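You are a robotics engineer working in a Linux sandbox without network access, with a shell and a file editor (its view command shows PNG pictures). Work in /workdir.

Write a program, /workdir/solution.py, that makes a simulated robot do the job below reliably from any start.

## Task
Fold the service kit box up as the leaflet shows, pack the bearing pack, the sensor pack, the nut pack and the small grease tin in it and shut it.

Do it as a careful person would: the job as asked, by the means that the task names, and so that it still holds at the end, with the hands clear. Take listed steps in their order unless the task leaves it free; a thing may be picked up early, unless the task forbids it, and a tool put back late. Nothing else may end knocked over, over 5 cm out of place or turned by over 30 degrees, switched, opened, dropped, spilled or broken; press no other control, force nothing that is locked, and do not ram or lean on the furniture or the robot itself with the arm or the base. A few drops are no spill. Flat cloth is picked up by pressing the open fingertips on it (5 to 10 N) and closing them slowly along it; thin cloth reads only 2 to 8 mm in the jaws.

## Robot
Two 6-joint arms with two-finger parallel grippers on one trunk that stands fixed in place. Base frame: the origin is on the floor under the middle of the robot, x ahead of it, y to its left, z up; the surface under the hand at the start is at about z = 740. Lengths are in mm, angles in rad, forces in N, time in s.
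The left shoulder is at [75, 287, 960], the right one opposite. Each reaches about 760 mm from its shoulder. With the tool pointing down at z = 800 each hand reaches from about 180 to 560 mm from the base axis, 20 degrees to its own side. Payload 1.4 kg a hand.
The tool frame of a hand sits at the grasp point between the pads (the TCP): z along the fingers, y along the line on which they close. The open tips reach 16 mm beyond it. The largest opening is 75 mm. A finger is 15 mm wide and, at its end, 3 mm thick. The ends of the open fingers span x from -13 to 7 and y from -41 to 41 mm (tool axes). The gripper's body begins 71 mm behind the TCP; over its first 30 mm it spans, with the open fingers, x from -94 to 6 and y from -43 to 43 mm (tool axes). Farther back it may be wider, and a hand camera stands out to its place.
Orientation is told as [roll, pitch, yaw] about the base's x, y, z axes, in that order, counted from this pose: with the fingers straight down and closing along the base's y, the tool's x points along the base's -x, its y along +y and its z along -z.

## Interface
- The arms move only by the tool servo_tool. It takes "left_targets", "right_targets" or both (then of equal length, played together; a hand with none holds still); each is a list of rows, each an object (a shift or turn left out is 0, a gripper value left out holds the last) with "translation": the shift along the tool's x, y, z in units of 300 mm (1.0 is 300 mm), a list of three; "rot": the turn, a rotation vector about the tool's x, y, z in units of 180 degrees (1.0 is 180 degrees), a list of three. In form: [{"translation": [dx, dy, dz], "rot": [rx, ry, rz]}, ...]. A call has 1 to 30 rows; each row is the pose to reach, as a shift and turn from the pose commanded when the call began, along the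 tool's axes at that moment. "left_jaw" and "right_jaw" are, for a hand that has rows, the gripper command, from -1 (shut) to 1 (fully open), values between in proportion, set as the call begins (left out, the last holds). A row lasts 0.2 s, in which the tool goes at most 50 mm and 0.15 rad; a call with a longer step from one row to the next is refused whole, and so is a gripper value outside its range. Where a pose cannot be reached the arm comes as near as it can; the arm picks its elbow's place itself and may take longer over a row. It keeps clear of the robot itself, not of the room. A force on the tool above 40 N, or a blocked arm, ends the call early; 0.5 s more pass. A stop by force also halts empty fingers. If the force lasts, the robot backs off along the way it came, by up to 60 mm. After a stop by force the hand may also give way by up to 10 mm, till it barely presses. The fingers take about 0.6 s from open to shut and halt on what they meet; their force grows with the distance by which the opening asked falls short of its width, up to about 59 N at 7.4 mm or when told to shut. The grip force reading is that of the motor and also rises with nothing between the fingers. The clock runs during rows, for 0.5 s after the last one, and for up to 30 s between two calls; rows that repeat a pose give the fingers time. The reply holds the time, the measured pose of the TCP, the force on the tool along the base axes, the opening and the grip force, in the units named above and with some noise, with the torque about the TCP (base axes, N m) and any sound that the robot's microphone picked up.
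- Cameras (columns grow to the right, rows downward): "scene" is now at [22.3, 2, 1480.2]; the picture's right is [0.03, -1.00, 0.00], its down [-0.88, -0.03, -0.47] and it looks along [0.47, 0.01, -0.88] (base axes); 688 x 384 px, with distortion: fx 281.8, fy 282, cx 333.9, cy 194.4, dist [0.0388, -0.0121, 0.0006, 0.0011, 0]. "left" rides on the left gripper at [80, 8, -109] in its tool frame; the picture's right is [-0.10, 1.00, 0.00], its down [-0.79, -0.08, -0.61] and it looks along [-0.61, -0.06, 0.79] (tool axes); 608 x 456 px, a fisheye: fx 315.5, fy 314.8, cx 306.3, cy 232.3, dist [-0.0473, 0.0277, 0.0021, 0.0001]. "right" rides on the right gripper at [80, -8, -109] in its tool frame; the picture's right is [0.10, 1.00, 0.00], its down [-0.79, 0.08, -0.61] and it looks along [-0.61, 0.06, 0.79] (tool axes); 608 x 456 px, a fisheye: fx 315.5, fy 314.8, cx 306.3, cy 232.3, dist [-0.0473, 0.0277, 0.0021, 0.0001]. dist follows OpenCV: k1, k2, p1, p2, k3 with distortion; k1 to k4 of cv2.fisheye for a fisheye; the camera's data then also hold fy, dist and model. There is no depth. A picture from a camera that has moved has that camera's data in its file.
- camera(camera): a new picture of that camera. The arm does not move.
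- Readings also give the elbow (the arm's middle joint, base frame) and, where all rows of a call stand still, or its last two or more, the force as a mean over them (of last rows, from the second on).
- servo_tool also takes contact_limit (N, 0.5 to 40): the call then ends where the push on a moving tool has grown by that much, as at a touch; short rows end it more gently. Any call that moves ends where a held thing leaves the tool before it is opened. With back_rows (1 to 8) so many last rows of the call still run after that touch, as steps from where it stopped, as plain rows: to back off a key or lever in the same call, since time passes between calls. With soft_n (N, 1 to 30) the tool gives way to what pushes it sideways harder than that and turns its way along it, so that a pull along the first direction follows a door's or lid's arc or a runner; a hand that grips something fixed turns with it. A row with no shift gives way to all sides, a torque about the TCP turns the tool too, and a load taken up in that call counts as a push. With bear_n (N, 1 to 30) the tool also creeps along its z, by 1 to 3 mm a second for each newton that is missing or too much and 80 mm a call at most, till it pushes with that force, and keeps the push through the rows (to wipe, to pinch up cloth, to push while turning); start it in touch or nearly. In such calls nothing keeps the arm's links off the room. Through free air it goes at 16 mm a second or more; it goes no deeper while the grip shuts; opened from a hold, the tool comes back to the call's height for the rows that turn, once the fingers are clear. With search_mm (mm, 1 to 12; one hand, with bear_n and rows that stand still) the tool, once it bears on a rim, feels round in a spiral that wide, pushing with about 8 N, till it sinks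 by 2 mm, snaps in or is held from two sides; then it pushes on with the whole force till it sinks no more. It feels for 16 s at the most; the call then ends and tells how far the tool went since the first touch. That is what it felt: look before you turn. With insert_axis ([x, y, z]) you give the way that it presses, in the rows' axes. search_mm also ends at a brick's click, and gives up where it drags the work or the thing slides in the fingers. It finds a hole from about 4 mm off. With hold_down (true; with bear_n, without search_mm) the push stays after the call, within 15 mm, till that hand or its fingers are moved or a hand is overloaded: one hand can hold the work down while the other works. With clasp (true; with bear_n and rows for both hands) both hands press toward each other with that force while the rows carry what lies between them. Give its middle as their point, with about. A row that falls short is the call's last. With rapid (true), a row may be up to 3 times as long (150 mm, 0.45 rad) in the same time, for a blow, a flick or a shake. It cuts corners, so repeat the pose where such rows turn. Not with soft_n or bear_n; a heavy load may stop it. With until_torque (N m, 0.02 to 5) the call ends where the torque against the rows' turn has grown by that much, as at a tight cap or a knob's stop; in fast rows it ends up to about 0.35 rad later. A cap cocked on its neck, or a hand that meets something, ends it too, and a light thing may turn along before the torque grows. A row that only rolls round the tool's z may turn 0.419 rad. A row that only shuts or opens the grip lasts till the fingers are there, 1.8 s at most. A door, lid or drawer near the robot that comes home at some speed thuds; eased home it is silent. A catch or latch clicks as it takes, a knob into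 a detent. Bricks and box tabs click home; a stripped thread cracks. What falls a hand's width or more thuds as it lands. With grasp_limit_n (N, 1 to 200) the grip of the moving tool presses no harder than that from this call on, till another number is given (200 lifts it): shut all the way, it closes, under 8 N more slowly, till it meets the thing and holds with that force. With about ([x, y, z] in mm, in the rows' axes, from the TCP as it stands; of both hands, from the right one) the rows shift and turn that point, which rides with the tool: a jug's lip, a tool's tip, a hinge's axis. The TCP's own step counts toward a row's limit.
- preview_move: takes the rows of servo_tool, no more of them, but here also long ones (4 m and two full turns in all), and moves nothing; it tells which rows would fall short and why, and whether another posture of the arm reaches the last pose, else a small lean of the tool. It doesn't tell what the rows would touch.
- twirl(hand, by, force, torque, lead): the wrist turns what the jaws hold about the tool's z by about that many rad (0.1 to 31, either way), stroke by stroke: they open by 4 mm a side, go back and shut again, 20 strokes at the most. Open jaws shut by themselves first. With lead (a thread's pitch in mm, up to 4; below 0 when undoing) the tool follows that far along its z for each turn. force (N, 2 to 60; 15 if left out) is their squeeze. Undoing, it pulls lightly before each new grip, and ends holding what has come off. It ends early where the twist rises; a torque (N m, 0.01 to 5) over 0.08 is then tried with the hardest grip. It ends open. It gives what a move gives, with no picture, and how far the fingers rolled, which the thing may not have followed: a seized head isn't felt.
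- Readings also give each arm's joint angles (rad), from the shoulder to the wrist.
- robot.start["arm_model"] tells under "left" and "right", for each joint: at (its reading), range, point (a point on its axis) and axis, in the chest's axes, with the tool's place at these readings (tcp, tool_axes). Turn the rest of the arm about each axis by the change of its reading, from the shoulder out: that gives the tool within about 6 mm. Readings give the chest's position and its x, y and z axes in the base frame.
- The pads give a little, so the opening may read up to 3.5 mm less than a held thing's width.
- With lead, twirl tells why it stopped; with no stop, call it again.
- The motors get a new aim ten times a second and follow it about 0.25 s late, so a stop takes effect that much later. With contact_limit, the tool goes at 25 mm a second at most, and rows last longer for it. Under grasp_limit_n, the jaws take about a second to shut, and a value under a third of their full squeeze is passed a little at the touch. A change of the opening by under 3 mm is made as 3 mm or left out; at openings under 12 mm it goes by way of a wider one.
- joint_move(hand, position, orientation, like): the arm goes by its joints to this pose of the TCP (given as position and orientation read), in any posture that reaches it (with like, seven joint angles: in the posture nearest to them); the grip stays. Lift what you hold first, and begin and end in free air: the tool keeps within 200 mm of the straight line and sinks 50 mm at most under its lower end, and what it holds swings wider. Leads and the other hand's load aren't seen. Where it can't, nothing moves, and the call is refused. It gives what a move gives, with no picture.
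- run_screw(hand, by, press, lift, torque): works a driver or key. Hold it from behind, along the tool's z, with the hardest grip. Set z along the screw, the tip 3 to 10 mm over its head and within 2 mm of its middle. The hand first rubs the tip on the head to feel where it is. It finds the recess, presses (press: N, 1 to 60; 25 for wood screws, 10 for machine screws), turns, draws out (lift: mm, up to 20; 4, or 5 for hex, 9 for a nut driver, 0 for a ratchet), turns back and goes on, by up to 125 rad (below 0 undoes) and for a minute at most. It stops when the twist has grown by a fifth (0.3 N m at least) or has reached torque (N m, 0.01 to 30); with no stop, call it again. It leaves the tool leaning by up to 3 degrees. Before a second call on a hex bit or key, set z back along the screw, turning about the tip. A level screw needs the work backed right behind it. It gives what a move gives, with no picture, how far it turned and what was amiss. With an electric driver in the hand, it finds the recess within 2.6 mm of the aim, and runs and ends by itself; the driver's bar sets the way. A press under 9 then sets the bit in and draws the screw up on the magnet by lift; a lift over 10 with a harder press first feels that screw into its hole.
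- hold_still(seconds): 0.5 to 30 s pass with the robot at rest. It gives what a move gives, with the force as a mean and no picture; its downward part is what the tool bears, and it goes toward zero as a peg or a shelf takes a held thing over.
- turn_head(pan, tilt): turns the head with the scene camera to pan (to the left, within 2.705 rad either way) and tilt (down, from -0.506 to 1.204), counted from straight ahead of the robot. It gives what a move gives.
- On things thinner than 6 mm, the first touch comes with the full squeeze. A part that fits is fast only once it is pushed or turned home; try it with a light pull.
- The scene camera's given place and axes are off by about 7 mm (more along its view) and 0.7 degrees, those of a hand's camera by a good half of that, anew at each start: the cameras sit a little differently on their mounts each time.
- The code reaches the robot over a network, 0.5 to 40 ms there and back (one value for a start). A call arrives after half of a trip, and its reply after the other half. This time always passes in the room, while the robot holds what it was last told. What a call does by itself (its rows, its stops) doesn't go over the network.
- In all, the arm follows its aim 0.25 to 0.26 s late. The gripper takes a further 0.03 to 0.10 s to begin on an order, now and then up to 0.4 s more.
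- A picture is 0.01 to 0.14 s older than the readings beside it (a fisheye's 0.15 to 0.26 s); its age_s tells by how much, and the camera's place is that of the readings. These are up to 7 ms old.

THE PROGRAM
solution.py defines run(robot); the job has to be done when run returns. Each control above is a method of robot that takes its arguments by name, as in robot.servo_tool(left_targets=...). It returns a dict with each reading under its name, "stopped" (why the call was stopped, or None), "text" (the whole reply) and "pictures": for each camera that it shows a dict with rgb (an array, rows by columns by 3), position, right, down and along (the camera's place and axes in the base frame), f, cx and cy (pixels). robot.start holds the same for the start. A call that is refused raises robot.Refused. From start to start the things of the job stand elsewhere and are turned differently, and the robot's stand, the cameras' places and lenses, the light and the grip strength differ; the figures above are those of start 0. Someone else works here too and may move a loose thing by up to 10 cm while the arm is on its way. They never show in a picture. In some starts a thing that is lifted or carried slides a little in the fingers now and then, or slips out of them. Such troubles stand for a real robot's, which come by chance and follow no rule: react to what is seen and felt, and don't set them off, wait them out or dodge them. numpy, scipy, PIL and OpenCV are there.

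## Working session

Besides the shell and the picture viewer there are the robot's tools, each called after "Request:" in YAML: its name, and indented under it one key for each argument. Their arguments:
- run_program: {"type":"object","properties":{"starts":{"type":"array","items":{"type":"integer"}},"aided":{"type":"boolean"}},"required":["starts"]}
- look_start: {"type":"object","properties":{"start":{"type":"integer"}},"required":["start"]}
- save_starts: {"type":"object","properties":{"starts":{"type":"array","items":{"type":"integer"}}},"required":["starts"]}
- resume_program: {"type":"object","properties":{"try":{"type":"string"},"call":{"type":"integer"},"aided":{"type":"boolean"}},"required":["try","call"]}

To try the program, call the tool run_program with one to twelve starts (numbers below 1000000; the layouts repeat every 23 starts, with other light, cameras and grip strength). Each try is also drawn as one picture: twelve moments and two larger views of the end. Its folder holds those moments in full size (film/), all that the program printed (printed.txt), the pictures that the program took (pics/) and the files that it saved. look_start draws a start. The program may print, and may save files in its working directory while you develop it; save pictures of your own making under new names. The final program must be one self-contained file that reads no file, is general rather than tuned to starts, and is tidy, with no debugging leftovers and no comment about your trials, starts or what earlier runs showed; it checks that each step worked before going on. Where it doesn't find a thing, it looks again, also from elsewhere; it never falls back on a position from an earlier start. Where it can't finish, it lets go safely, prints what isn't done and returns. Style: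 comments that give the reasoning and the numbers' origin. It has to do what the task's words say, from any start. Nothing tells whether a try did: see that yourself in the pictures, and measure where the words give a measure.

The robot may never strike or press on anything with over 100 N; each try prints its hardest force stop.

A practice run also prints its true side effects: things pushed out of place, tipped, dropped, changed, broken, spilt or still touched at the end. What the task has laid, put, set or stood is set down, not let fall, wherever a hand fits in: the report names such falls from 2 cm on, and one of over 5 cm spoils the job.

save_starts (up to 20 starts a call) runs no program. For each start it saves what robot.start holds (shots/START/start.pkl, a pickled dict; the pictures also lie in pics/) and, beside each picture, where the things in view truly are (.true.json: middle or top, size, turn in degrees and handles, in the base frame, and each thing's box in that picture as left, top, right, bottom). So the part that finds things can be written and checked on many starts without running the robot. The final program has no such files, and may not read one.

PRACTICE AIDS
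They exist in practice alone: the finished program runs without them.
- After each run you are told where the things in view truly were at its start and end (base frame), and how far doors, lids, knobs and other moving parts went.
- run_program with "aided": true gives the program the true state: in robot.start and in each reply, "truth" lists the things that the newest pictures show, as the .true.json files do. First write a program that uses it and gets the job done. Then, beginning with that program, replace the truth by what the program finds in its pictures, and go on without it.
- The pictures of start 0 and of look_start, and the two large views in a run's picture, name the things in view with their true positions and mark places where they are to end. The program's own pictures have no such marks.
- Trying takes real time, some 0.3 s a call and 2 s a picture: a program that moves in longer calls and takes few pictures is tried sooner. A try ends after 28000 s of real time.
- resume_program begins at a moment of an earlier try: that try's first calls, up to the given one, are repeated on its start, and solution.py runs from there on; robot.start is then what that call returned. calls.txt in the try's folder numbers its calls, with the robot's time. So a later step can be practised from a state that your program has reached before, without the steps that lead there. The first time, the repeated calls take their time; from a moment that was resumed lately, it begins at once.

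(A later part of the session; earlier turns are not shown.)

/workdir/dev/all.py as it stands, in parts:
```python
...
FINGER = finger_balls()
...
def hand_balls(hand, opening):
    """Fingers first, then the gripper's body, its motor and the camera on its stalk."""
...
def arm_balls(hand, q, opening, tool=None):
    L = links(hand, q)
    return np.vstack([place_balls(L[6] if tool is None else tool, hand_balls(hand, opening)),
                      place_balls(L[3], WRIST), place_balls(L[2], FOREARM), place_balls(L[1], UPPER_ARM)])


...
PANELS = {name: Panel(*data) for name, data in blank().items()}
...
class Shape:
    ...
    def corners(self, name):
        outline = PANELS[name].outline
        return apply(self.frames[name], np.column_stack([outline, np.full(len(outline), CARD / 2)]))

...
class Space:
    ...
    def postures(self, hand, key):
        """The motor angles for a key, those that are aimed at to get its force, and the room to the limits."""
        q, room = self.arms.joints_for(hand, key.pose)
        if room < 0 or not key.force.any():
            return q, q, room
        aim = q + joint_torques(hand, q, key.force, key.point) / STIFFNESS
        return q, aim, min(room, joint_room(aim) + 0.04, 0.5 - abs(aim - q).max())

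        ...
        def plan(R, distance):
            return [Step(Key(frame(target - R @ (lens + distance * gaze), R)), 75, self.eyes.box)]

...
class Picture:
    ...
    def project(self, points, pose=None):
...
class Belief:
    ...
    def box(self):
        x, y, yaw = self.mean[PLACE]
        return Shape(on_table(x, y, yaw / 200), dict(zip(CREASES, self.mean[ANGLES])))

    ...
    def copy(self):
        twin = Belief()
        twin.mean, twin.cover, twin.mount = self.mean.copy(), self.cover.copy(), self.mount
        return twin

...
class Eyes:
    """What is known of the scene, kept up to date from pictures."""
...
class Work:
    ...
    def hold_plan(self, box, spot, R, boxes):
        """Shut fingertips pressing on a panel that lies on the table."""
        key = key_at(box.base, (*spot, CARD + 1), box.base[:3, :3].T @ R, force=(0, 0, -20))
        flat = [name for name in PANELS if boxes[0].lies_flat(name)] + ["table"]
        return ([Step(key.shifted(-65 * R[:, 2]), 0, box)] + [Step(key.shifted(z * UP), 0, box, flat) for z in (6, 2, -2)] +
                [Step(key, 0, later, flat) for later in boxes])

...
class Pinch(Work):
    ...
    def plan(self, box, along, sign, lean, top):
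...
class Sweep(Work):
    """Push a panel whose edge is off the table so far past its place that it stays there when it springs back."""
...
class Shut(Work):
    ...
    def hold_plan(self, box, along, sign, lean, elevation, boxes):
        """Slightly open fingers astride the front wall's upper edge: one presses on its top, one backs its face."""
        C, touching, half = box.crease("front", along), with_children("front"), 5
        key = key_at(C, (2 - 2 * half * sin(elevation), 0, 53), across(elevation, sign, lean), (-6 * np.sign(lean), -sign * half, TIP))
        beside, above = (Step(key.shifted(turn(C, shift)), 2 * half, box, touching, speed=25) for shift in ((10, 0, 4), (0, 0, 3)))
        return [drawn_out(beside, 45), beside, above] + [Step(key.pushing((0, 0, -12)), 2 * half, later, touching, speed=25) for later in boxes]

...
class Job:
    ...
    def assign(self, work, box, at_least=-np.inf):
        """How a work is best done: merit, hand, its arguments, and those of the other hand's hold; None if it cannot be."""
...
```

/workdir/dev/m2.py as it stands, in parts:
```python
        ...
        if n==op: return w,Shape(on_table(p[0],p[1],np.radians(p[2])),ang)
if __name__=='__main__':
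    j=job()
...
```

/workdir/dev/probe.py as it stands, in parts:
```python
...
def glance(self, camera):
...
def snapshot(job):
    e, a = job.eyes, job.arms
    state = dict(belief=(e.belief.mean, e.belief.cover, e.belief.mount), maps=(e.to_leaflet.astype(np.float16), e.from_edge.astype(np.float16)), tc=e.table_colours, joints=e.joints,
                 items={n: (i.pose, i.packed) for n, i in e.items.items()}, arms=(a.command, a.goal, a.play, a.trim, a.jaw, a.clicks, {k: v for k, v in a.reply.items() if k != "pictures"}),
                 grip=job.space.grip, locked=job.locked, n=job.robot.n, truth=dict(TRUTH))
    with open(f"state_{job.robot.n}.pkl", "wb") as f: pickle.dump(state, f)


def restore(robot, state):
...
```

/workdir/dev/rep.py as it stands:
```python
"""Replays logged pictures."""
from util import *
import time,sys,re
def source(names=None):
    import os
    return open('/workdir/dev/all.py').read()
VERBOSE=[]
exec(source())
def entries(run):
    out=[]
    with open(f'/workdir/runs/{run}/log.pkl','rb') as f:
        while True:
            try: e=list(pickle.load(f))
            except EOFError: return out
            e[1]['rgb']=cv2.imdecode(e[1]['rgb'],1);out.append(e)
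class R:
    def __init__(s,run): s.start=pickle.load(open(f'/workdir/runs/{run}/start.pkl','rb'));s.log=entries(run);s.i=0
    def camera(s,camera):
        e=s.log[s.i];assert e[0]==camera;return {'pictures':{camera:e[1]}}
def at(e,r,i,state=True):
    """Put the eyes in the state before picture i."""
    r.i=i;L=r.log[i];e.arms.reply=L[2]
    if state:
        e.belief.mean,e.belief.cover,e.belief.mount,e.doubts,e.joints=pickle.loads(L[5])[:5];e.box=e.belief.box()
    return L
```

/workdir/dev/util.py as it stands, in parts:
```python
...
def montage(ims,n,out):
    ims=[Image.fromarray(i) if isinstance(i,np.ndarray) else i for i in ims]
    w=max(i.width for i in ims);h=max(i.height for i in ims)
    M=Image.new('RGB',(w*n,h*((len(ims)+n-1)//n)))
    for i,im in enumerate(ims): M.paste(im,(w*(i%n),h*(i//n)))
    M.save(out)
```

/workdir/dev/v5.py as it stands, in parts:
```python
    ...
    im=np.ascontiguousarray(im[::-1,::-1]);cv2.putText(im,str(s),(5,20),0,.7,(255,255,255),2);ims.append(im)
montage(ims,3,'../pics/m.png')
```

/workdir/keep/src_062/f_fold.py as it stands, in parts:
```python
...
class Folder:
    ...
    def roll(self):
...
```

Request:
run_program:
  starts: [0,12,20]
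  aided: true

```text
start 0: the program ran to its end; ended at 323 s after 135 calls; force stops 0; side effects: none; picture: runs/063_start0/film.png
truly, at the start (base frame, mm): service kit box middle [415.0, 151.0, 741.0], turned 14.0 degrees; bearing pack middle [307.0, -151.0, 749.0], turned -67.0 degrees; service kit box inside top [415.0, 153.0, 743.0], turned 14.0 degrees; sensor pack middle [399.0, -339.0, 749.0], turned 152.0 degrees; nut pack middle [581.0, -71.0, 749.0], turned 156.0 degrees; small grease tin middle [476.0, -195.0, 749.0], turned 170.0 degrees; service kit box left side middle [302.0, 122.0, 741.0], turned to 0.0 degrees (shut 90.0, open 0.0); service kit box left front ear middle [328.0, 22.0, 741.0], turned to -0.0 degrees (shut 90.0, open 0.0); service kit box left back ear middle [277.0, 220.0, 741.0], turned to 0.0 degrees (shut 90.0, open 0.0); service kit box front wall middle [441.0, 52.0, 741.0], turned to -0.0 degrees (shut 90.0, open 0.0); service kit box wall top middle [448.0, 24.0, 741.0], turned to -0.0 degrees (shut 90.0, open 0.0); service kit box inner wall middle [455.0, -4.0, 741.0], turned to -0.0 degrees (shut 90.0, open 0.0); service kit box back wall middle [390.0, 250.0, 741.0], turned to -0.0 degrees (shut 90.0, open 0.0); service kit box left lid wing middle [262.0, 320.0, 741.0], turned to 0.0 degrees (shut 90.0, open 0.0); service kit box lid middle [366.0, 344.0, 741.0], turned to 0.0 degrees (shut 90.0, open 0.0); service kit box right side middle [529.0, 180.0, 741.0], turned to 0.0 degrees (shut 90.0, open 0.0)
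truly, at the end (base frame, mm): service kit box middle [399.0, 64.0, 742.0], turned 36.0 degrees; bearing pack middle [299.0, -193.0, 749.0], turned -89.0 degrees; service kit box inside top [398.0, 65.0, 743.0], turned 36.0 degrees; sensor pack middle [399.0, -339.0, 749.0], turned 152.0 degrees; nut pack middle [533.0, -237.0, 749.0], turned -180.0 degrees; small grease tin middle [476.0, -195.0, 749.0], turned 170.0 degrees; service kit box right back ear middle [418.0, 203.0, 766.0], turned to -0.2 degrees (shut 90.0, open 0.0); service kit box left side middle [320.0, 7.0, 766.0], turned to 76.6 degrees (shut 90.0, open 0.0); service kit box front wall middle [459.0, -19.0, 742.0], turned to 0.0 degrees (shut 90.0, open 0.0); service kit box left front ear middle [380.0, -76.0, 766.0], turned to 0.0 degrees (shut 90.0, open 0.0); service kit box right side middle [477.0, 120.0, 767.0], turned to 78.7 degrees (shut 90.0, open 0.0); service kit box wall top middle [476.0, -42.0, 742.0], turned to -0.2 degrees (shut 90.0, open 0.0); service kit box inner wall middle [492.0, -65.0, 742.0], turned to 0.2 degrees (shut 90.0, open 0.0); service kit box back wall middle [339.0, 147.0, 742.0], turned to 0.0 degrees (shut 90.0, open 0.0); service kit box right front ear middle [537.0, 37.0, 766.0], turned to -0.2 degrees (shut 90.0, open 0.0); service kit box right lid wing middle [367.0, 290.0, 742.0], turned to 0.2 degrees (shut 90.0, open 0.0)
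truly, parts that move: service kit box left side turns from 90 (shut) to 0 (open) degrees: 0 at the start, 0 to 130.2 on the way, 76.6 at the end; service kit box left front ear turns from 90 (shut) to 0 (open) degrees: -0 at the start, -0 to -0 on the way, 0 at the end; service kit box left back ear turns from 90 (shut) to 0 (open) degrees: 0 at the start, 0 to 0 on the way, 0 at the end; service kit box front wall turns from 90 (shut) to 0 (open) degrees: -0 at the start, -0.1 to 0.2 on the way, 0 at the end; service kit box wall top turns from 90 (shut) to 0 (open) degrees: -0 at the start, -0.2 to -0 on the way, -0.2 at the end; service kit box inner wall turns from 90 (shut) to 0 (open) degrees: -0 at the start, -0 to 0.2 on the way, 0.2 at the end; service kit box back wall turns from 90 (shut) to 0 (open) degrees: -0 at the start, -0.4 to 0.1 on the way, 0 at the end; service kit box left lid wing turns from 90 (shut) to 0 (open) degrees: 0 at the start, 0 to 0 on the way, 0 at the end
[421.3 145.3  13.9]
== pinch of the side-: left 21 [np.float64(-43.2), -1, 0, 33] None call 17
  #7 l 46s 73/75 d[-3.4  1.8 -1.5] e[7 -6 -0]
held 71s call 25 s-=38 | l [-86.7  43.8   4.8] want [-86.5  43.2   1.5] F [-0.6  1.4 28. ] w 49.9 10.5
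  #8 l 76s 74/79 d[ 0.5 -0.9 -3. ] e[6 -5 -0] s-=19(18)
-- advance call 28 76s real 70s box [420.9 145.   13.5]
== sweep of the side-: left 30 [np.float64(48.2), [0.1, 0.2, -1.0]] (50, -158) call 28
  #9 r 88s 162/189 d[-1.  -2.2  4. ] e[6 -5 -0]
  #10 l 95s 68/71 d[-1.9  2.  -1.4] e[7 -5 -0]
STOP  ['row 8 (row 8: the arm would meet the other arm; short by 4.0 mm and 0.0 rad)']
sweep of the side-: the hand was stopped
STOP  ['row 1 (row 1: the arm would meet the other arm; short by 19.0 mm and 0.017 rad)']
  #11 l 128s 53/83 LOST d[0. 0. 0.] e[7 -6 -0] s-=81?(77)
  #12 r 128s 146/185 d[ 0.4  1.4 -0.1] e[7 -7 -0] s-=77(77)
-- advance call 53 128s real 135s box [422.3 144.   13.7]
-- carry call 53 128s real 138s box [422.3 144.   13.7]
== carry bearing pack: right z [-0.  -0.3 -1. ] [ 308.4 -153.1] -> [ 300. -200.  740.] call 53
  #13 r 139s 135/155 d[ 1.   1.6 -0.2] e[7 -8 -0]
grasp 149s call 62  | r [-182.8 -267.7    4. ] want [-181.5 -265.2    3.6] F [0.2 0.9 3.2] w 39.7 16.1
  #14 r 160s 103/117 d[-0.7  0.3 -0. ] e[7 -8 -0]
-- carry call 72 160s real 161s box [422.4 143.1  13.9]
== carry nut pack: right z [ 0.   0.5 -0.9] [580.4 -75.6] -> [ 540. -240.  740.] call 72
  #15 r 164s 92/118 d[ 1.  -1.3 -0.5] e[7 -8 -0]
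grasp 174s call 80  | r [ 111.7 -250.3    5.1] want [ 108.6 -251.     5. ] F [-1.1 -0.7  1. ] w 39.4 14.6
  #16 r 186s 114/128 d[-1.4  0.1 -0.5] e[6 -7 -0]
== drag of the box: left 45 ['side-', 0, -1, 0, 1] None call 90
  #17 l 190s 86/94 d[ 3.6 -0.7 -1. ] e[4 -7 0]
  #18 l 206s 93/101 d[ 4.5 -1.5 -0.7] e[3 -6 -0]
-- advance call 101 206s real 211s box [401.9  58.8  34.8]
== pinch of the side+: left -0 [np.float64(43.2), 1, -30, 38] None call 101
  #19 l 212s 92/94 d[-3.2  0.8  0.5] e[4 -6 -0]
held 239s call 109 s+=42 | l [83.9 49.5 -6.4] want [86.5 43.2  1.5] F [ 2.8  1.7 22.4] w 47.4 9.6
  #20 l 243s 79/84 d[-0.4  2.   0.4] e[6 -6 -1] s+=17(19)
-- advance call 112 243s real 251s box [404.8  57.6  35.1]
== sweep of the side+: left 4 [np.float64(48.2), [0.4, -0.3, -0.9]] (0, -35) call 112
  #21 r 282s 101/110 d[-1.  -1.2 -0.8] e[6 -6 -1]
  #22 l 291s 65/66 d[-1.3  0.3  0.2] e[6 -5 -1]
  #23 l 323s 67/69 d[-1.1 -1.6  0.1] e[7 -4 -0] s+=78(79)
FAILED Defeat('stop here') 
end call 135 323s real 343s cpu 50s

start 12: the program ran to its end; ended at 225 s after 84 calls; force stops 0; side effects: none; picture: runs/063_start12/film.png
truly, at the start (base frame, mm): service kit box middle [426.0, 207.0, 741.0], turned 10.0 degrees; bearing pack middle [314.0, -142.0, 749.0], turned -99.0 degrees; service kit box inside top [426.0, 208.0, 743.0], turned 10.0 degrees; sensor pack middle [428.0, -252.0, 749.0], turned -5.0 degrees; nut pack middle [494.0, -110.0, 749.0], turned 72.0 degrees; small grease tin middle [303.0, -262.0, 749.0], turned 134.0 degrees; service kit box left front ear middle [329.0, 85.0, 741.0], turned to -0.0 degrees (shut 90.0, open 0.0); service kit box left side middle [311.0, 186.0, 741.0], turned to 0.0 degrees (shut 90.0, open 0.0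); service kit box front wall middle [444.0, 106.0, 741.0], turned to -0.0 degrees (shut 90.0, open 0.0); service kit box wall top middle [449.0, 77.0, 741.0], turned to -0.0 degrees (shut 90.0, open 0.0); service kit box inner wall middle [454.0, 49.0, 741.0], turned to -0.0 degrees (shut 90.0, open 0.0); service kit box left back ear middle [293.0, 286.0, 741.0], turned to 0.0 degrees (shut 90.0, open 0.0); service kit box back wall middle [408.0, 307.0, 741.0], turned to -0.0 degrees (shut 90.0, open 0.0); service kit box left lid wing middle [285.0, 387.0, 741.0], turned to 0.0 degrees (shut 90.0, open 0.0); service kit box right front ear middle [559.0, 126.0, 741.0], turned to -0.0 degrees (shut 90.0, open 0.0); service kit box right side middle [541.0, 227.0, 741.0], turned to 0.0 degrees (shut 90.0, open 0.0)
truly, at the end (base frame, mm): service kit box middle [428.0, 207.0, 742.0], turned 9.0 degrees; bearing pack middle [314.0, -142.0, 749.0], turned -99.0 degrees; service kit box inside top [428.0, 209.0, 743.0], turned 9.0 degrees; sensor pack middle [428.0, -252.0, 749.0], turned -5.0 degrees; nut pack middle [494.0, -110.0, 749.0], turned 72.0 degrees; small grease tin middle [303.0, -262.0, 749.0], turned 134.0 degrees; service kit box wall top middle [450.0, 78.0, 742.0], turned to 0.1 degrees (shut 90.0, open 0.0); service kit box front wall middle [445.0, 106.0, 742.0], turned to -0.0 degrees (shut 90.0, open 0.0); service kit box inner wall middle [454.0, 50.0, 742.0], turned to 0.2 degrees (shut 90.0, open 0.0); service kit box left front ear middle [349.0, 90.0, 766.0], turned to 0.0 degrees (shut 90.0, open 0.0); service kit box right back ear middle [509.0, 324.0, 766.0], turned to 0.0 degrees (shut 90.0, open 0.0); service kit box right side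 middle [526.0, 223.0, 766.0], turned to 74.1 degrees (shut 90.0, open 0.0); service kit box right front ear middle [542.0, 122.0, 766.0], turned to 0.0 degrees (shut 90.0, open 0.0); service kit box left side middle [332.0, 191.0, 766.0], turned to 76.3 degrees (shut 90.0, open 0.0); service kit box back wall middle [412.0, 308.0, 742.0], turned to -0.0 degrees (shut 90.0, open 0.0); service kit box right lid wing middle [500.0, 424.0, 742.0], turned to 0.0 degrees (shut 90.0, open 0.0)
truly, parts that move: service kit box left front ear turns from 90 (shut) to 0 (open) degrees: -0 at the start, -0 to -0 on the way, 0 at the end; service kit box left side turns from 90 (shut) to 0 (open) degrees: 0 at the start, 0 to 129.1 on the way, 76.3 at the end; service kit box front wall turns from 90 (shut) to 0 (open) degrees: -0 at the start, -0.2 to -0 on the way, -0 at the end; service kit box wall top turns from 90 (shut) to 0 (open) degrees: -0 at the start, -0.2 to 0.1 on the way, 0.1 at the end; service kit box inner wall turns from 90 (shut) to 0 (open) degrees: -0 at the start, -0 to 0.3 on the way, 0.2 at the end; service kit box left back ear turns from 90 (shut) to 0 (open) degrees: 0 at the start, 0 to 0 on the way, 0 at the end; service kit box back wall turns from 90 (shut) to 0 (open) degrees: -0 at the start, -0.2 to -0 on the way, -0 at the end; service kit box left lid wing turns from 90 (shut) to 0 (open) degrees: 0 at the start, 0 to 0 on the way, 0 at the end
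  #2 l 12s 147/147 d[ 7.6 -3.2  8.6] e[8 -5 -0]
  #3 l 15s 122/140 d[ 0.8 -1.6  0.5] e[7 -5 -0]
  #4 r 24s 126/128 d[ 4.9  4.7 12.6] e[8 -4 -0]
  #5 r 26s 122/127 d[-0.5  0.6  0.3] e[8 -5 -0]
  #6 s 31s 204/208 e[8 -5 -0]
-- advance call 15 31s real 24s box [434.4 202.    9.9]
== pinch of the side+: left 19 [np.float64(43.2), -1, 0, 38] None call 15
  #7 l 37s 69/75 d[ 0.2 -0.7  0.8] e[8 -5 -0]
held 63s call 23 s+=41 | l [80.3 43.5 -5.4] want [86.5 43.2  1.5] F [ 2.6  0.7 23.7] w 47.5 8.6
  #8 l 67s 81/83 d[0.7 0.5 0.2] e[9 -5 -0] s+=17(20)
-- advance call 26 67s real 70s box [434.5 200.8  10.6]
== pinch of the side-: left 19 [np.float64(-43.2), -1, 0, 33] None call 26
  #9 l 82s 70/73 d[-0.4  1.  -0.1] e[9 -6 -1]
held 106s call 34 s-=36 | l [-85.7  43.    2.4] want [-86.5  43.2   1.5] F [-2.7  0.1 25.8] w 49.7 6.4
  #10 l 111s 77/80 d[-0.6 -2.  -1.3] e[9 -3 0] s-=16(17)
-- advance call 37 111s real 117s box [434.  201.9  10.2]
== sweep of the side-: left 32 [np.float64(48.2), [0.1, 0.2, -1.0]] (50, -158) call 37
  #11 r 128s 145/175 d[ 0.7 -3.4  0.4] e[9 -2 0]
  #12 l 135s 65/70 d[-1.4  2.5 -0.9] e[8 -2 0]
  #13 l 168s 107/113 d[ 5.5 -3.4 -1.5] e[1 -3 1] s-=111(76)
-- advance call 59 168s real 180s box [429.1 204.    9.5]
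== sweep of the side+: left 16 [np.float64(48.2), [0.1, -0.2, -1.0]] (0, -102) call 59
  #14 r 183s 88/104 d[ 1.8 -1.5 -0.3] e[1 -2 0] s-=110(76)
  #15 l 191s 63/64 d[-8.8  3.5  0.7] e[4 -2 -0] s-=110(76)
  #16 l 224s 4/49 LOST d[0. 0. 0.] e[4 -2 -0] s+=81?(74) s-=110(76)
  #17 r 224s 42/53 d[-0.6  0.4 -0.1] e[6 -2 -1] s+=69?(74) s-=110(76)
  #18 s 224s 152/161 e[7 -3 -0] s+=75(74) s-=110(76)
FAILED Defeat('stop here') 
end call 84 224s real 245s cpu 33s

start 20: the program ran to its end; ended at 208 s after 82 calls; force stops 0; side effects: none; picture: runs/063_start20/film.png
truly, at the start (base frame, mm): service kit box middle [485.0, 268.0, 741.0], turned 32.0 degrees; bearing pack middle [404.0, -221.0, 749.0], turned 30.0 degrees; service kit box inside top [484.0, 269.0, 743.0], turned 32.0 degrees; sensor pack middle [617.0, -125.0, 749.0], turned 88.0 degrees; nut pack middle [374.0, 8.0, 749.0], turned 128.0 degrees; small grease tin middle [528.0, -126.0, 749.0], turned 60.0 degrees; service kit box left side middle [385.0, 206.0, 741.0], turned to 0.0 degrees (shut 90.0, open 0.0); service kit box left back ear middle [332.0, 293.0, 741.0], turned to 0.0 degrees (shut 90.0, open 0.0); service kit box left front ear middle [440.0, 119.0, 741.0], turned to -0.0 degrees (shut 90.0, open 0.0); service kit box back wall middle [431.0, 355.0, 741.0], turned to -0.0 degrees (shut 90.0, open 0.0); service kit box front wall middle [539.0, 181.0, 741.0], turned to -0.0 degrees (shut 90.0, open 0.0); service kit box left lid wing middle [288.0, 384.0, 741.0], turned to 0.0 degrees (shut 90.0, open 0.0); service kit box wall top middle [554.0, 157.0, 741.0], turned to -0.0 degrees (shut 90.0, open 0.0); service kit box inner wall middle [569.0, 132.0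, 741.0], turned to -0.0 degrees (shut 90.0, open 0.0); service kit box lid middle [380.0, 437.0, 741.0], turned to -0.0 degrees (shut 90.0, open 0.0); service kit box right side middle [584.0, 330.0, 741.0], turned to -0.0 degrees (shut 90.0, open 0.0)
truly, at the end (base frame, mm): service kit box middle [490.0, 268.0, 742.0], turned 30.0 degrees; bearing pack middle [404.0, -221.0, 749.0], turned 30.0 degrees; service kit box inside top [489.0, 269.0, 743.0], turned 30.0 degrees; sensor pack middle [617.0, -125.0, 749.0], turned 88.0 degrees; nut pack middle [374.0, 8.0, 749.0], turned 128.0 degrees; small grease tin middle [528.0, -126.0, 749.0], turned 60.0 degrees; service kit box right side middle [576.0, 317.0, 766.0], turned to 71.8 degrees (shut 90.0, open 0.0); service kit box left front ear middle [453.0, 128.0, 765.0], turned to 0.0 degrees (shut 90.0, open 0.0); service kit box inner wall middle [570.0, 129.0, 741.0], turned to 0.2 degrees (shut 90.0, open 0.0); service kit box wall top middle [556.0, 154.0, 742.0], turned to -0.3 degrees (shut 90.0, open 0.0); service kit box right back ear middle [525.0, 405.0, 766.0], turned to 0.0 degrees (shut 90.0, open 0.0); service kit box front wall middle [541.0, 179.0, 742.0], turned to 0.0 degrees (shut 90.0, open 0.0); service kit box right front ear middle [627.0, 229.0, 766.0], turned to 0.0 degrees (shut 90.0, open 0.0); service kit box back wall middle [439.0, 356.0, 741.0], turned to 0.0 degrees (shut 90.0, open 0.0); service kit box left side middle [402.0, 216.0, 765.0], turned to 65.7 degrees (shut 90.0, open 0.0); service kit box right lid wing middle [480.0, 496.0, 742.0], turned to 0.0 degrees (shut 90.0, open 0.0)
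truly, parts that move: service kit box left side turns from 90 (shut) to 0 (open) degrees: 0 at the start, 0 to 112.4 on the way, 65.7 at the end; service kit box left back ear turns from 90 (shut) to 0 (open) degrees: 0 at the start, 0 to 0 on the way, 0 at the end; service kit box left front ear turns from 90 (shut) to 0 (open) degrees: -0 at the start, -0 to -0 on the way, 0 at the end; service kit box back wall turns from 90 (shut) to 0 (open) degrees: -0 at the start, -1.3 to 0.1 on the way, 0 at the end; service kit box front wall turns from 90 (shut) to 0 (open) degrees: -0 at the start, -0.5 to 0.1 on the way, 0 at the end; service kit box left lid wing turns from 90 (shut) to 0 (open) degrees: 0 at the start, 0 to 0 on the way, 0 at the end; service kit box wall top turns from 90 (shut) to 0 (open) degrees: -0 at the start, -0.3 to 0.7 on the way, -0.3 at the end; service kit box inner wall turns from 90 (shut) to 0 (open) degrees: -0 at the start, -0 to 0.8 on the way, 0.2 at the end
  #2 l 10s 132/134 d[ 8.4 -7.7  2.8] e[9 -2 0]
  #3 l 15s 111/127 d[ 2.  -1.2  1.8] e[8 -1 0]
  #4 r 27s 116/116 d[ 5.3  4.8 21.2] e[9 0 0]
  #5 r 30s 138/144 d[0.1 2.6 0.6] e[9 -0 0]
  #6 s 34s 206/210 e[9 0 0]
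-- advance call 15 34s real 28s box [494.2 268.1  32.3]
== pinch of the side-: left 21 [0, -1, -15, 33] None call 15
  #7 l 39s 79/82 d[ 1.9  0.5 -1. ] e[9 0 0]
held 64s call 23 s-=36 | l [-85.7   4.   -2.1] want [-86.5  -0.    1.5] F [-1.6 -1.  23.6] w 48.8 8.3
  #8 l 68s 63/65 d[-0.2 -2.2  0.3] e[8 2 0] s-=16(17)
-- advance call 26 68s real 65s box [492.8 270.   32.4]
== sweep of the side-: left 37 [0, [0.1, 0.2, -1.0]] (-50, -158) call 26
  #9 r 77s 140/187 d[ 0.9 -0.5  0.5] e[7 2 0]
  #10 l 84s 67/68 d[ 0.6  1.8 -0.6] e[7 2 0]
  #11 l 116s 87/97 d[-5.6 -6.1 -0.4] e[2 1 1] s-=71(66)
-- advance call 48 116s real 122s box [498.6 271.5  29. ]
== pinch of the side+: left 14 [np.float64(43.2), -1, 0, 38] None call 48
  #12 l 124s 55/56 d[-7.   2.4 -0.3] e[5 3 1]
held 150s call 57 s+=40 s-=66 | l [78.8 52.  -9.2] want [86.5 43.2  1.5] F [ 3.4 -0.7 22.1] w 47.5 6.6
  #13 l 154s 68/70 d[2.8 0.7 0.6] e[7 2 0] s+=15(19)
-- advance call 60 154s real 164s box [501.6 270.4  29.4]
== sweep of the side+: left 7 [0, [0.4, -0.3, -0.9]] (-50, -158) call 60
  #14 r 166s 64/76 d[-0.1  1.2 -0.3] e[7 1 0]
  #15 l 175s 45/45 d[ 0.8 -0.6  0.1] e[6 2 0]
  #16 l 208s 68/69 d[ 3.9 -6.8  0.2] e[7 3 1] s+=73(72)
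FAILED Defeat('stop here') 
end call 82 208s real 230s cpu 17s
```

```bash
cd /workdir/dev; cat > v6.py <<'EOF'
"""v6.py run n1,n2..: replay glances (numbers as printed) and draw them."""
from rep import *
def draw(p,box,col,im):
    for n in PANELS:
        c=box.corners(n);pts=np.vstack([np.linspace(a,b,8) for a,b in zip(c,np.roll(c,-1,0))])
        cv2.polylines(im,[np.clip(p.project(pts)*16,-3e4,3e4).astype(np.int32)],True,col,1,cv2.LINE_AA,4)
if __name__=='__main__':
  ims=[]
  for spec in sys.argv[1:]:
    run,ns=spec.split(':');r=R(run);e=Eyes(r)
    for n in map(int,ns.split(',')):
        L=at(e,r,n-1);e.pictures=[];d=dict(e.doubts);p=e.glance(L[0]);im=p.data['rgb'].copy()
        im[p.seen==0]//=2;draw(p,e.box,(255,255,0),im)
        print(n,L[0],d,{k:round(e.box.angles[k]) for k in d},e.doubts,e.last[1].sum(),len(e.last[1]))
        if d: print(dict(zip(e.curve[0][::3].round().astype(int).tolist(),(e.curve[1]-e.curve[1].min())[::3].round().astype(int).tolist())))
        cv2.putText(im,f'{run} #{n}',(5,20),0,.6,(255,255,255),2);ims.append(im)
  montage(ims,2,'../pics/m.png')
EOF
export OMP_NUM_THREADS=1 OPENBLAS_NUM_THREADS=1; python3 v6.py 063_start12:13,16 063_start20:11 063_start0:11; sed -n 46,54p ../runs/063_start0/calls.txt | cut -c1-300
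```

```text
13 left {'side-': (80.6, 25)} {'side-': 111} {} 107 113
{-4: 252, 5: 254, 14: 254, 23: 246, 32: 232, 41: 211, 50: 185, 59: 154, 68: 120, 77: 81, 86: 47, 95: 23, 104: 3, 113: 0, 122: 6, 131: 12, 140: 17, 149: 20, 158: 20, 167: 20}
16 left {'side+': (80.6, 25)} {'side+': 81} {'side+': (80.6, 25)} 4 49
{-4: 252, 5: 254, 14: 254, 23: 246, 32: 232, 41: 211, 50: 185, 59: 154, 68: 120, 77: 81, 86: 47, 95: 23, 104: 3, 113: 0, 122: 6, 131: 12, 140: 17, 149: 20, 158: 20, 167: 20}
11 left {'side-': (80.6, 25)} {'side-': 71} {} 87 97
{-4: 199, 5: 204, 14: 205, 23: 200, 32: 188, 41: 163, 50: 127, 59: 79, 68: 25, 77: 9, 86: 46, 95: 20, 104: 7, 113: 6, 122: 12, 131: 21, 140: 28, 149: 33, 158: 35, 167: 34}
11 left {'side-': (80.6, 25)} {'side-': 81} {'side-': (80.6, 25)} 53 83
46 121.2 s servo_tool
47 123.3 s servo_tool
48 124.1 s servo_tool
49 124.8 s servo_tool
50 126.3 s servo_tool
51 127.9 s servo_tool
52 127.9 s camera
53 128.2 s camera
54 136.0 s servo_toolTraceback (most recent call last):
  File "/workdir/dev/v6.py", line 15, in <module>
    if d: print(dict(zip(e.curve[0][::3].round().astype(int).tolist(),(e.curve[1]-e.curve[1].min())[::3].round().astype(int).tolist())))
                         ^^^^^^^
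AttributeError: 'Eyes' object has no attribute 'curve'. Did you mean: 'survey'?
```

View /workdir/pics/m.png

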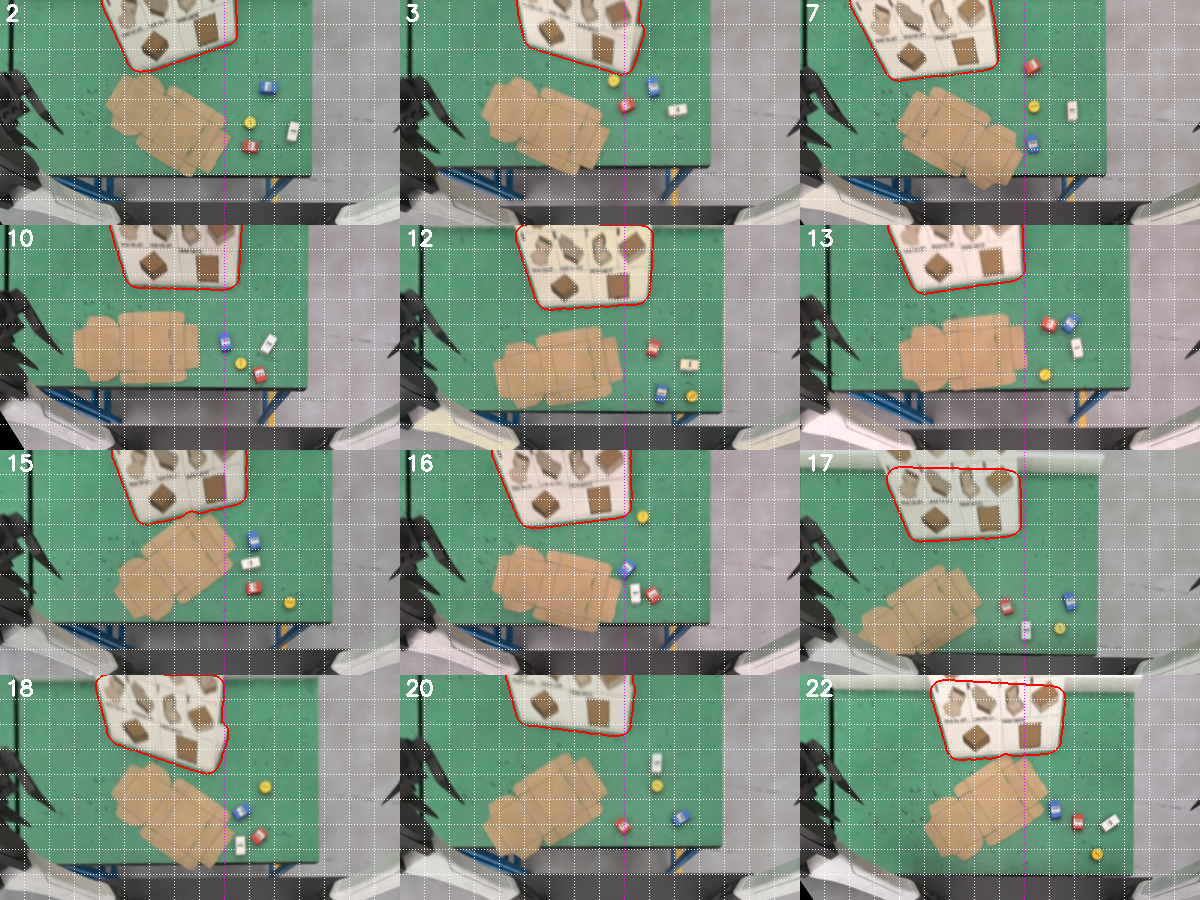

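```bash
cd /workdir/dev; sed -i "s/        if d: print(dict/        if d and hasattr(e,'curve') and not e.lost: print(dict/" v6.py; export OMP_NUM_THREADS=1 OPENBLAS_NUM_THREADS=1; python3 v6.py 063_start12:13,16 063_start20:11 063_start0:11 >/dev/null
```

```text
(no output)
```

View /workdir/pics/m.png

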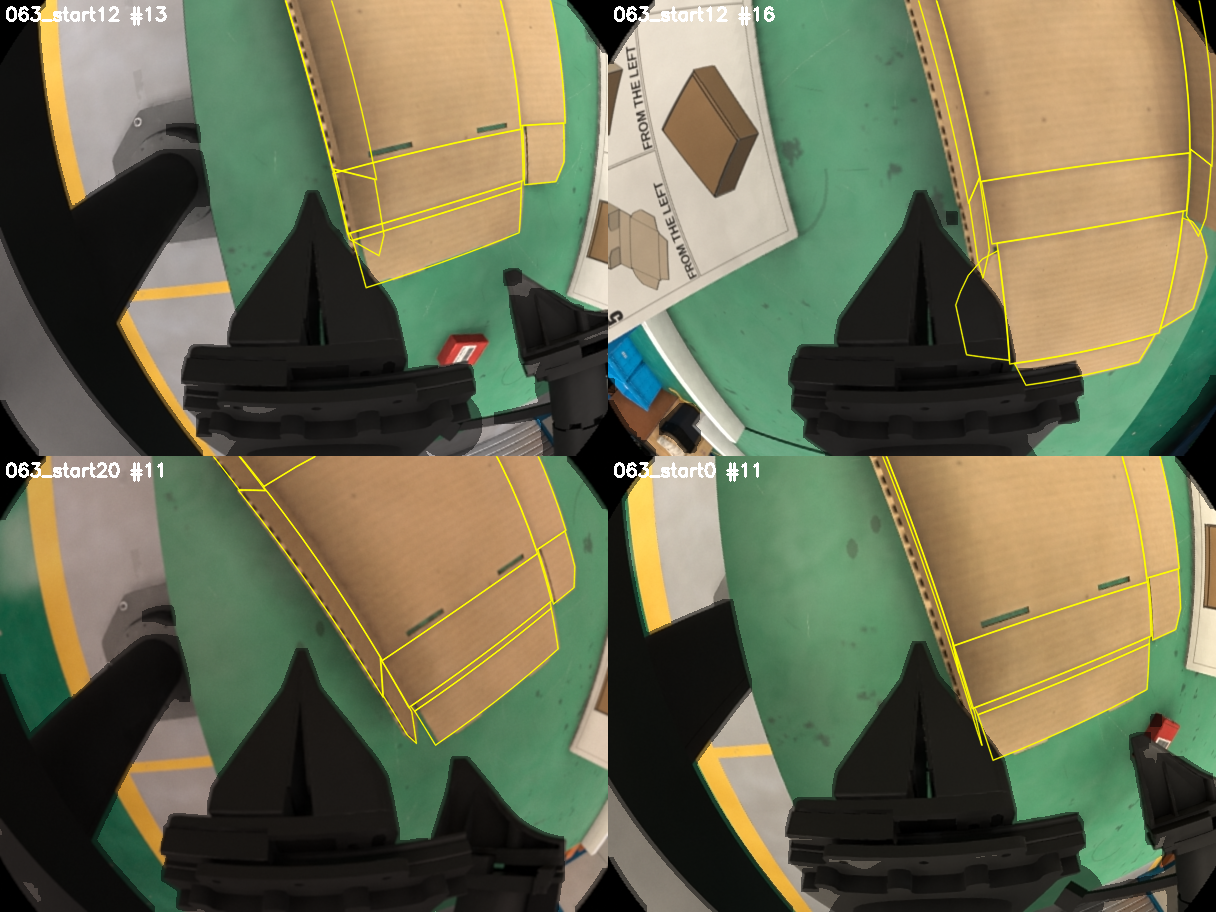

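```bash
cd /workdir; cat > dev/off.py <<'EOF'
"""Offline job from a snapshot."""
import pickle,time,sys
exec(open('/workdir/dev/all.py').read()+open('/workdir/dev/probe.py').read())
class Rb: n=0;t0=0
def load(run,call): return restore(Rb(),pickle.load(open(f'/workdir/runs/{run}/state_{call}.pkl','rb')))
def part(i):
    n=2*len(FINGER);H=len(hand_balls('left',0))
    return 'finger' if i<n else 'body' if i<n+24 else 'motor' if i<n+28 else 'stalk' if i<H-1 else 'camera' if i<H else 'wrist' if i<H+5 else 'forearm' if i<H+15 else 'upper'
def nearest(A,B):
    d=np.linalg.norm(A[:,None,:3]-B[:,:3],axis=2)-A[:,3,None]-B[:,3];i,j=np.unravel_index(d.argmin(),d.shape);return f'{d.min():.0f} {part(i)}/{part(j)}'
EOF
cat > dev/t.py <<'EOF'
from off import *
j=load('063_start0',28);w=Sweep('side-',0);m,h,a,hold=j.assign(w,j.eyes.box);steps=w.plan(j.eyes.box,*a);hs=w.hold_plan(j.eyes.box,*hold)
q,aim,_=j.space.postures('right',hs[-1].key);print(hold[1])
for s in steps:
    p,pa,_=j.space.postures(h,s.key);print(round(s.box.angles['side-']),[nearest(arm_balls(h,x,0),arm_balls('right',y,0)) for x in(p,pa) for y in(q,aim)])
EOF
cd dev; python3 t.py; python3 - <<'EOF'
import pickle
exec(open('rep.py').read())
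L=entries('063_start0')
for i in (9,10):
    r=L[i][2];print({k:r[k] for k in r if 'position' in k or 'orient' in k or 'opening' in k})
EOF
```

```text
[[-0.8 -0.6  0. ]
 [-0.4  0.6  0.7]
 [-0.4  0.6 -0.7]]
19 ['74 wrist/upper', '64 wrist/upper', '74 wrist/upper', '64 wrist/upper']
19 ['105 wrist/upper', '89 wrist/forearm', '105 wrist/upper', '89 wrist/forearm']
19 ['107 wrist/forearm', '87 wrist/forearm', '107 wrist/forearm', '87 wrist/forearm']
19 ['107 wrist/forearm', '87 wrist/forearm', '99 body/camera', '85 wrist/forearm']
33 ['101 wrist/forearm', '82 wrist/forearm', '98 wrist/forearm', '79 wrist/forearm']
47 ['96 wrist/forearm', '77 wrist/forearm', '94 wrist/forearm', '76 wrist/forearm']
61 ['92 wrist/forearm', '74 wrist/forearm', '91 wrist/forearm', '73 wrist/forearm']
74 ['89 wrist/forearm', '70 wrist/forearm', '86 wrist/forearm', '67 wrist/forearm']
88 ['84 wrist/forearm', '66 wrist/forearm', '79 wrist/forearm', '58 wrist/forearm']
102 ['81 wrist/forearm', '62 wrist/forearm', '75 body/body', '54 wrist/forearm']
116 ['78 wrist/forearm', '58 wrist/forearm', '68 body/body', '52 wrist/forearm']
130 ['75 body/body', '56 wrist/forearm', '62 body/body', '51 wrist/forearm']
116 ['78 wrist/forearm', '58 wrist/forearm', '78 wrist/forearm', '58 wrist/forearm']
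102 ['81 wrist/forearm', '62 wrist/forearm', '81 wrist/forearm', '62 wrist/forearm']
88 ['84 wrist/forearm', '66 wrist/forearm', '84 wrist/forearm', '66 wrist/forearm']
74 ['89 wrist/forearm', '70 wrist/forearm', '89 wrist/forearm', '70 wrist/forearm']
61 ['92 wrist/forearm', '74 wrist/forearm', '92 wrist/forearm', '74 wrist/forearm']
61 ['62 wrist/forearm', '50 wrist/forearm', '62 wrist/forearm', '50 wrist/forearm']
{'left_position': [272.7, 50.8, 815.2], 'left_orientation': [0.164, 0.298, -1.599], 'left_opening': 0.0, 'right_position': [503.8, 2.1, 755.1], 'right_orientation': [0.71, -0.384, 0.429], 'right_opening': 0.0, 'chest position': [-0.3, 0.0, 960.0]}
{'left_position': [325.7, 65.3, 827.5], 'left_orientation': [0.157, 0.304, -1.595], 'left_opening': 0.0, 'right_position': [502.0, -38.1, 793.9], 'right_orientation': [0.721, -0.379, 0.435], 'right_opening': 0.0, 'chest position': [-0.0, 0.0, 960.0]}
```

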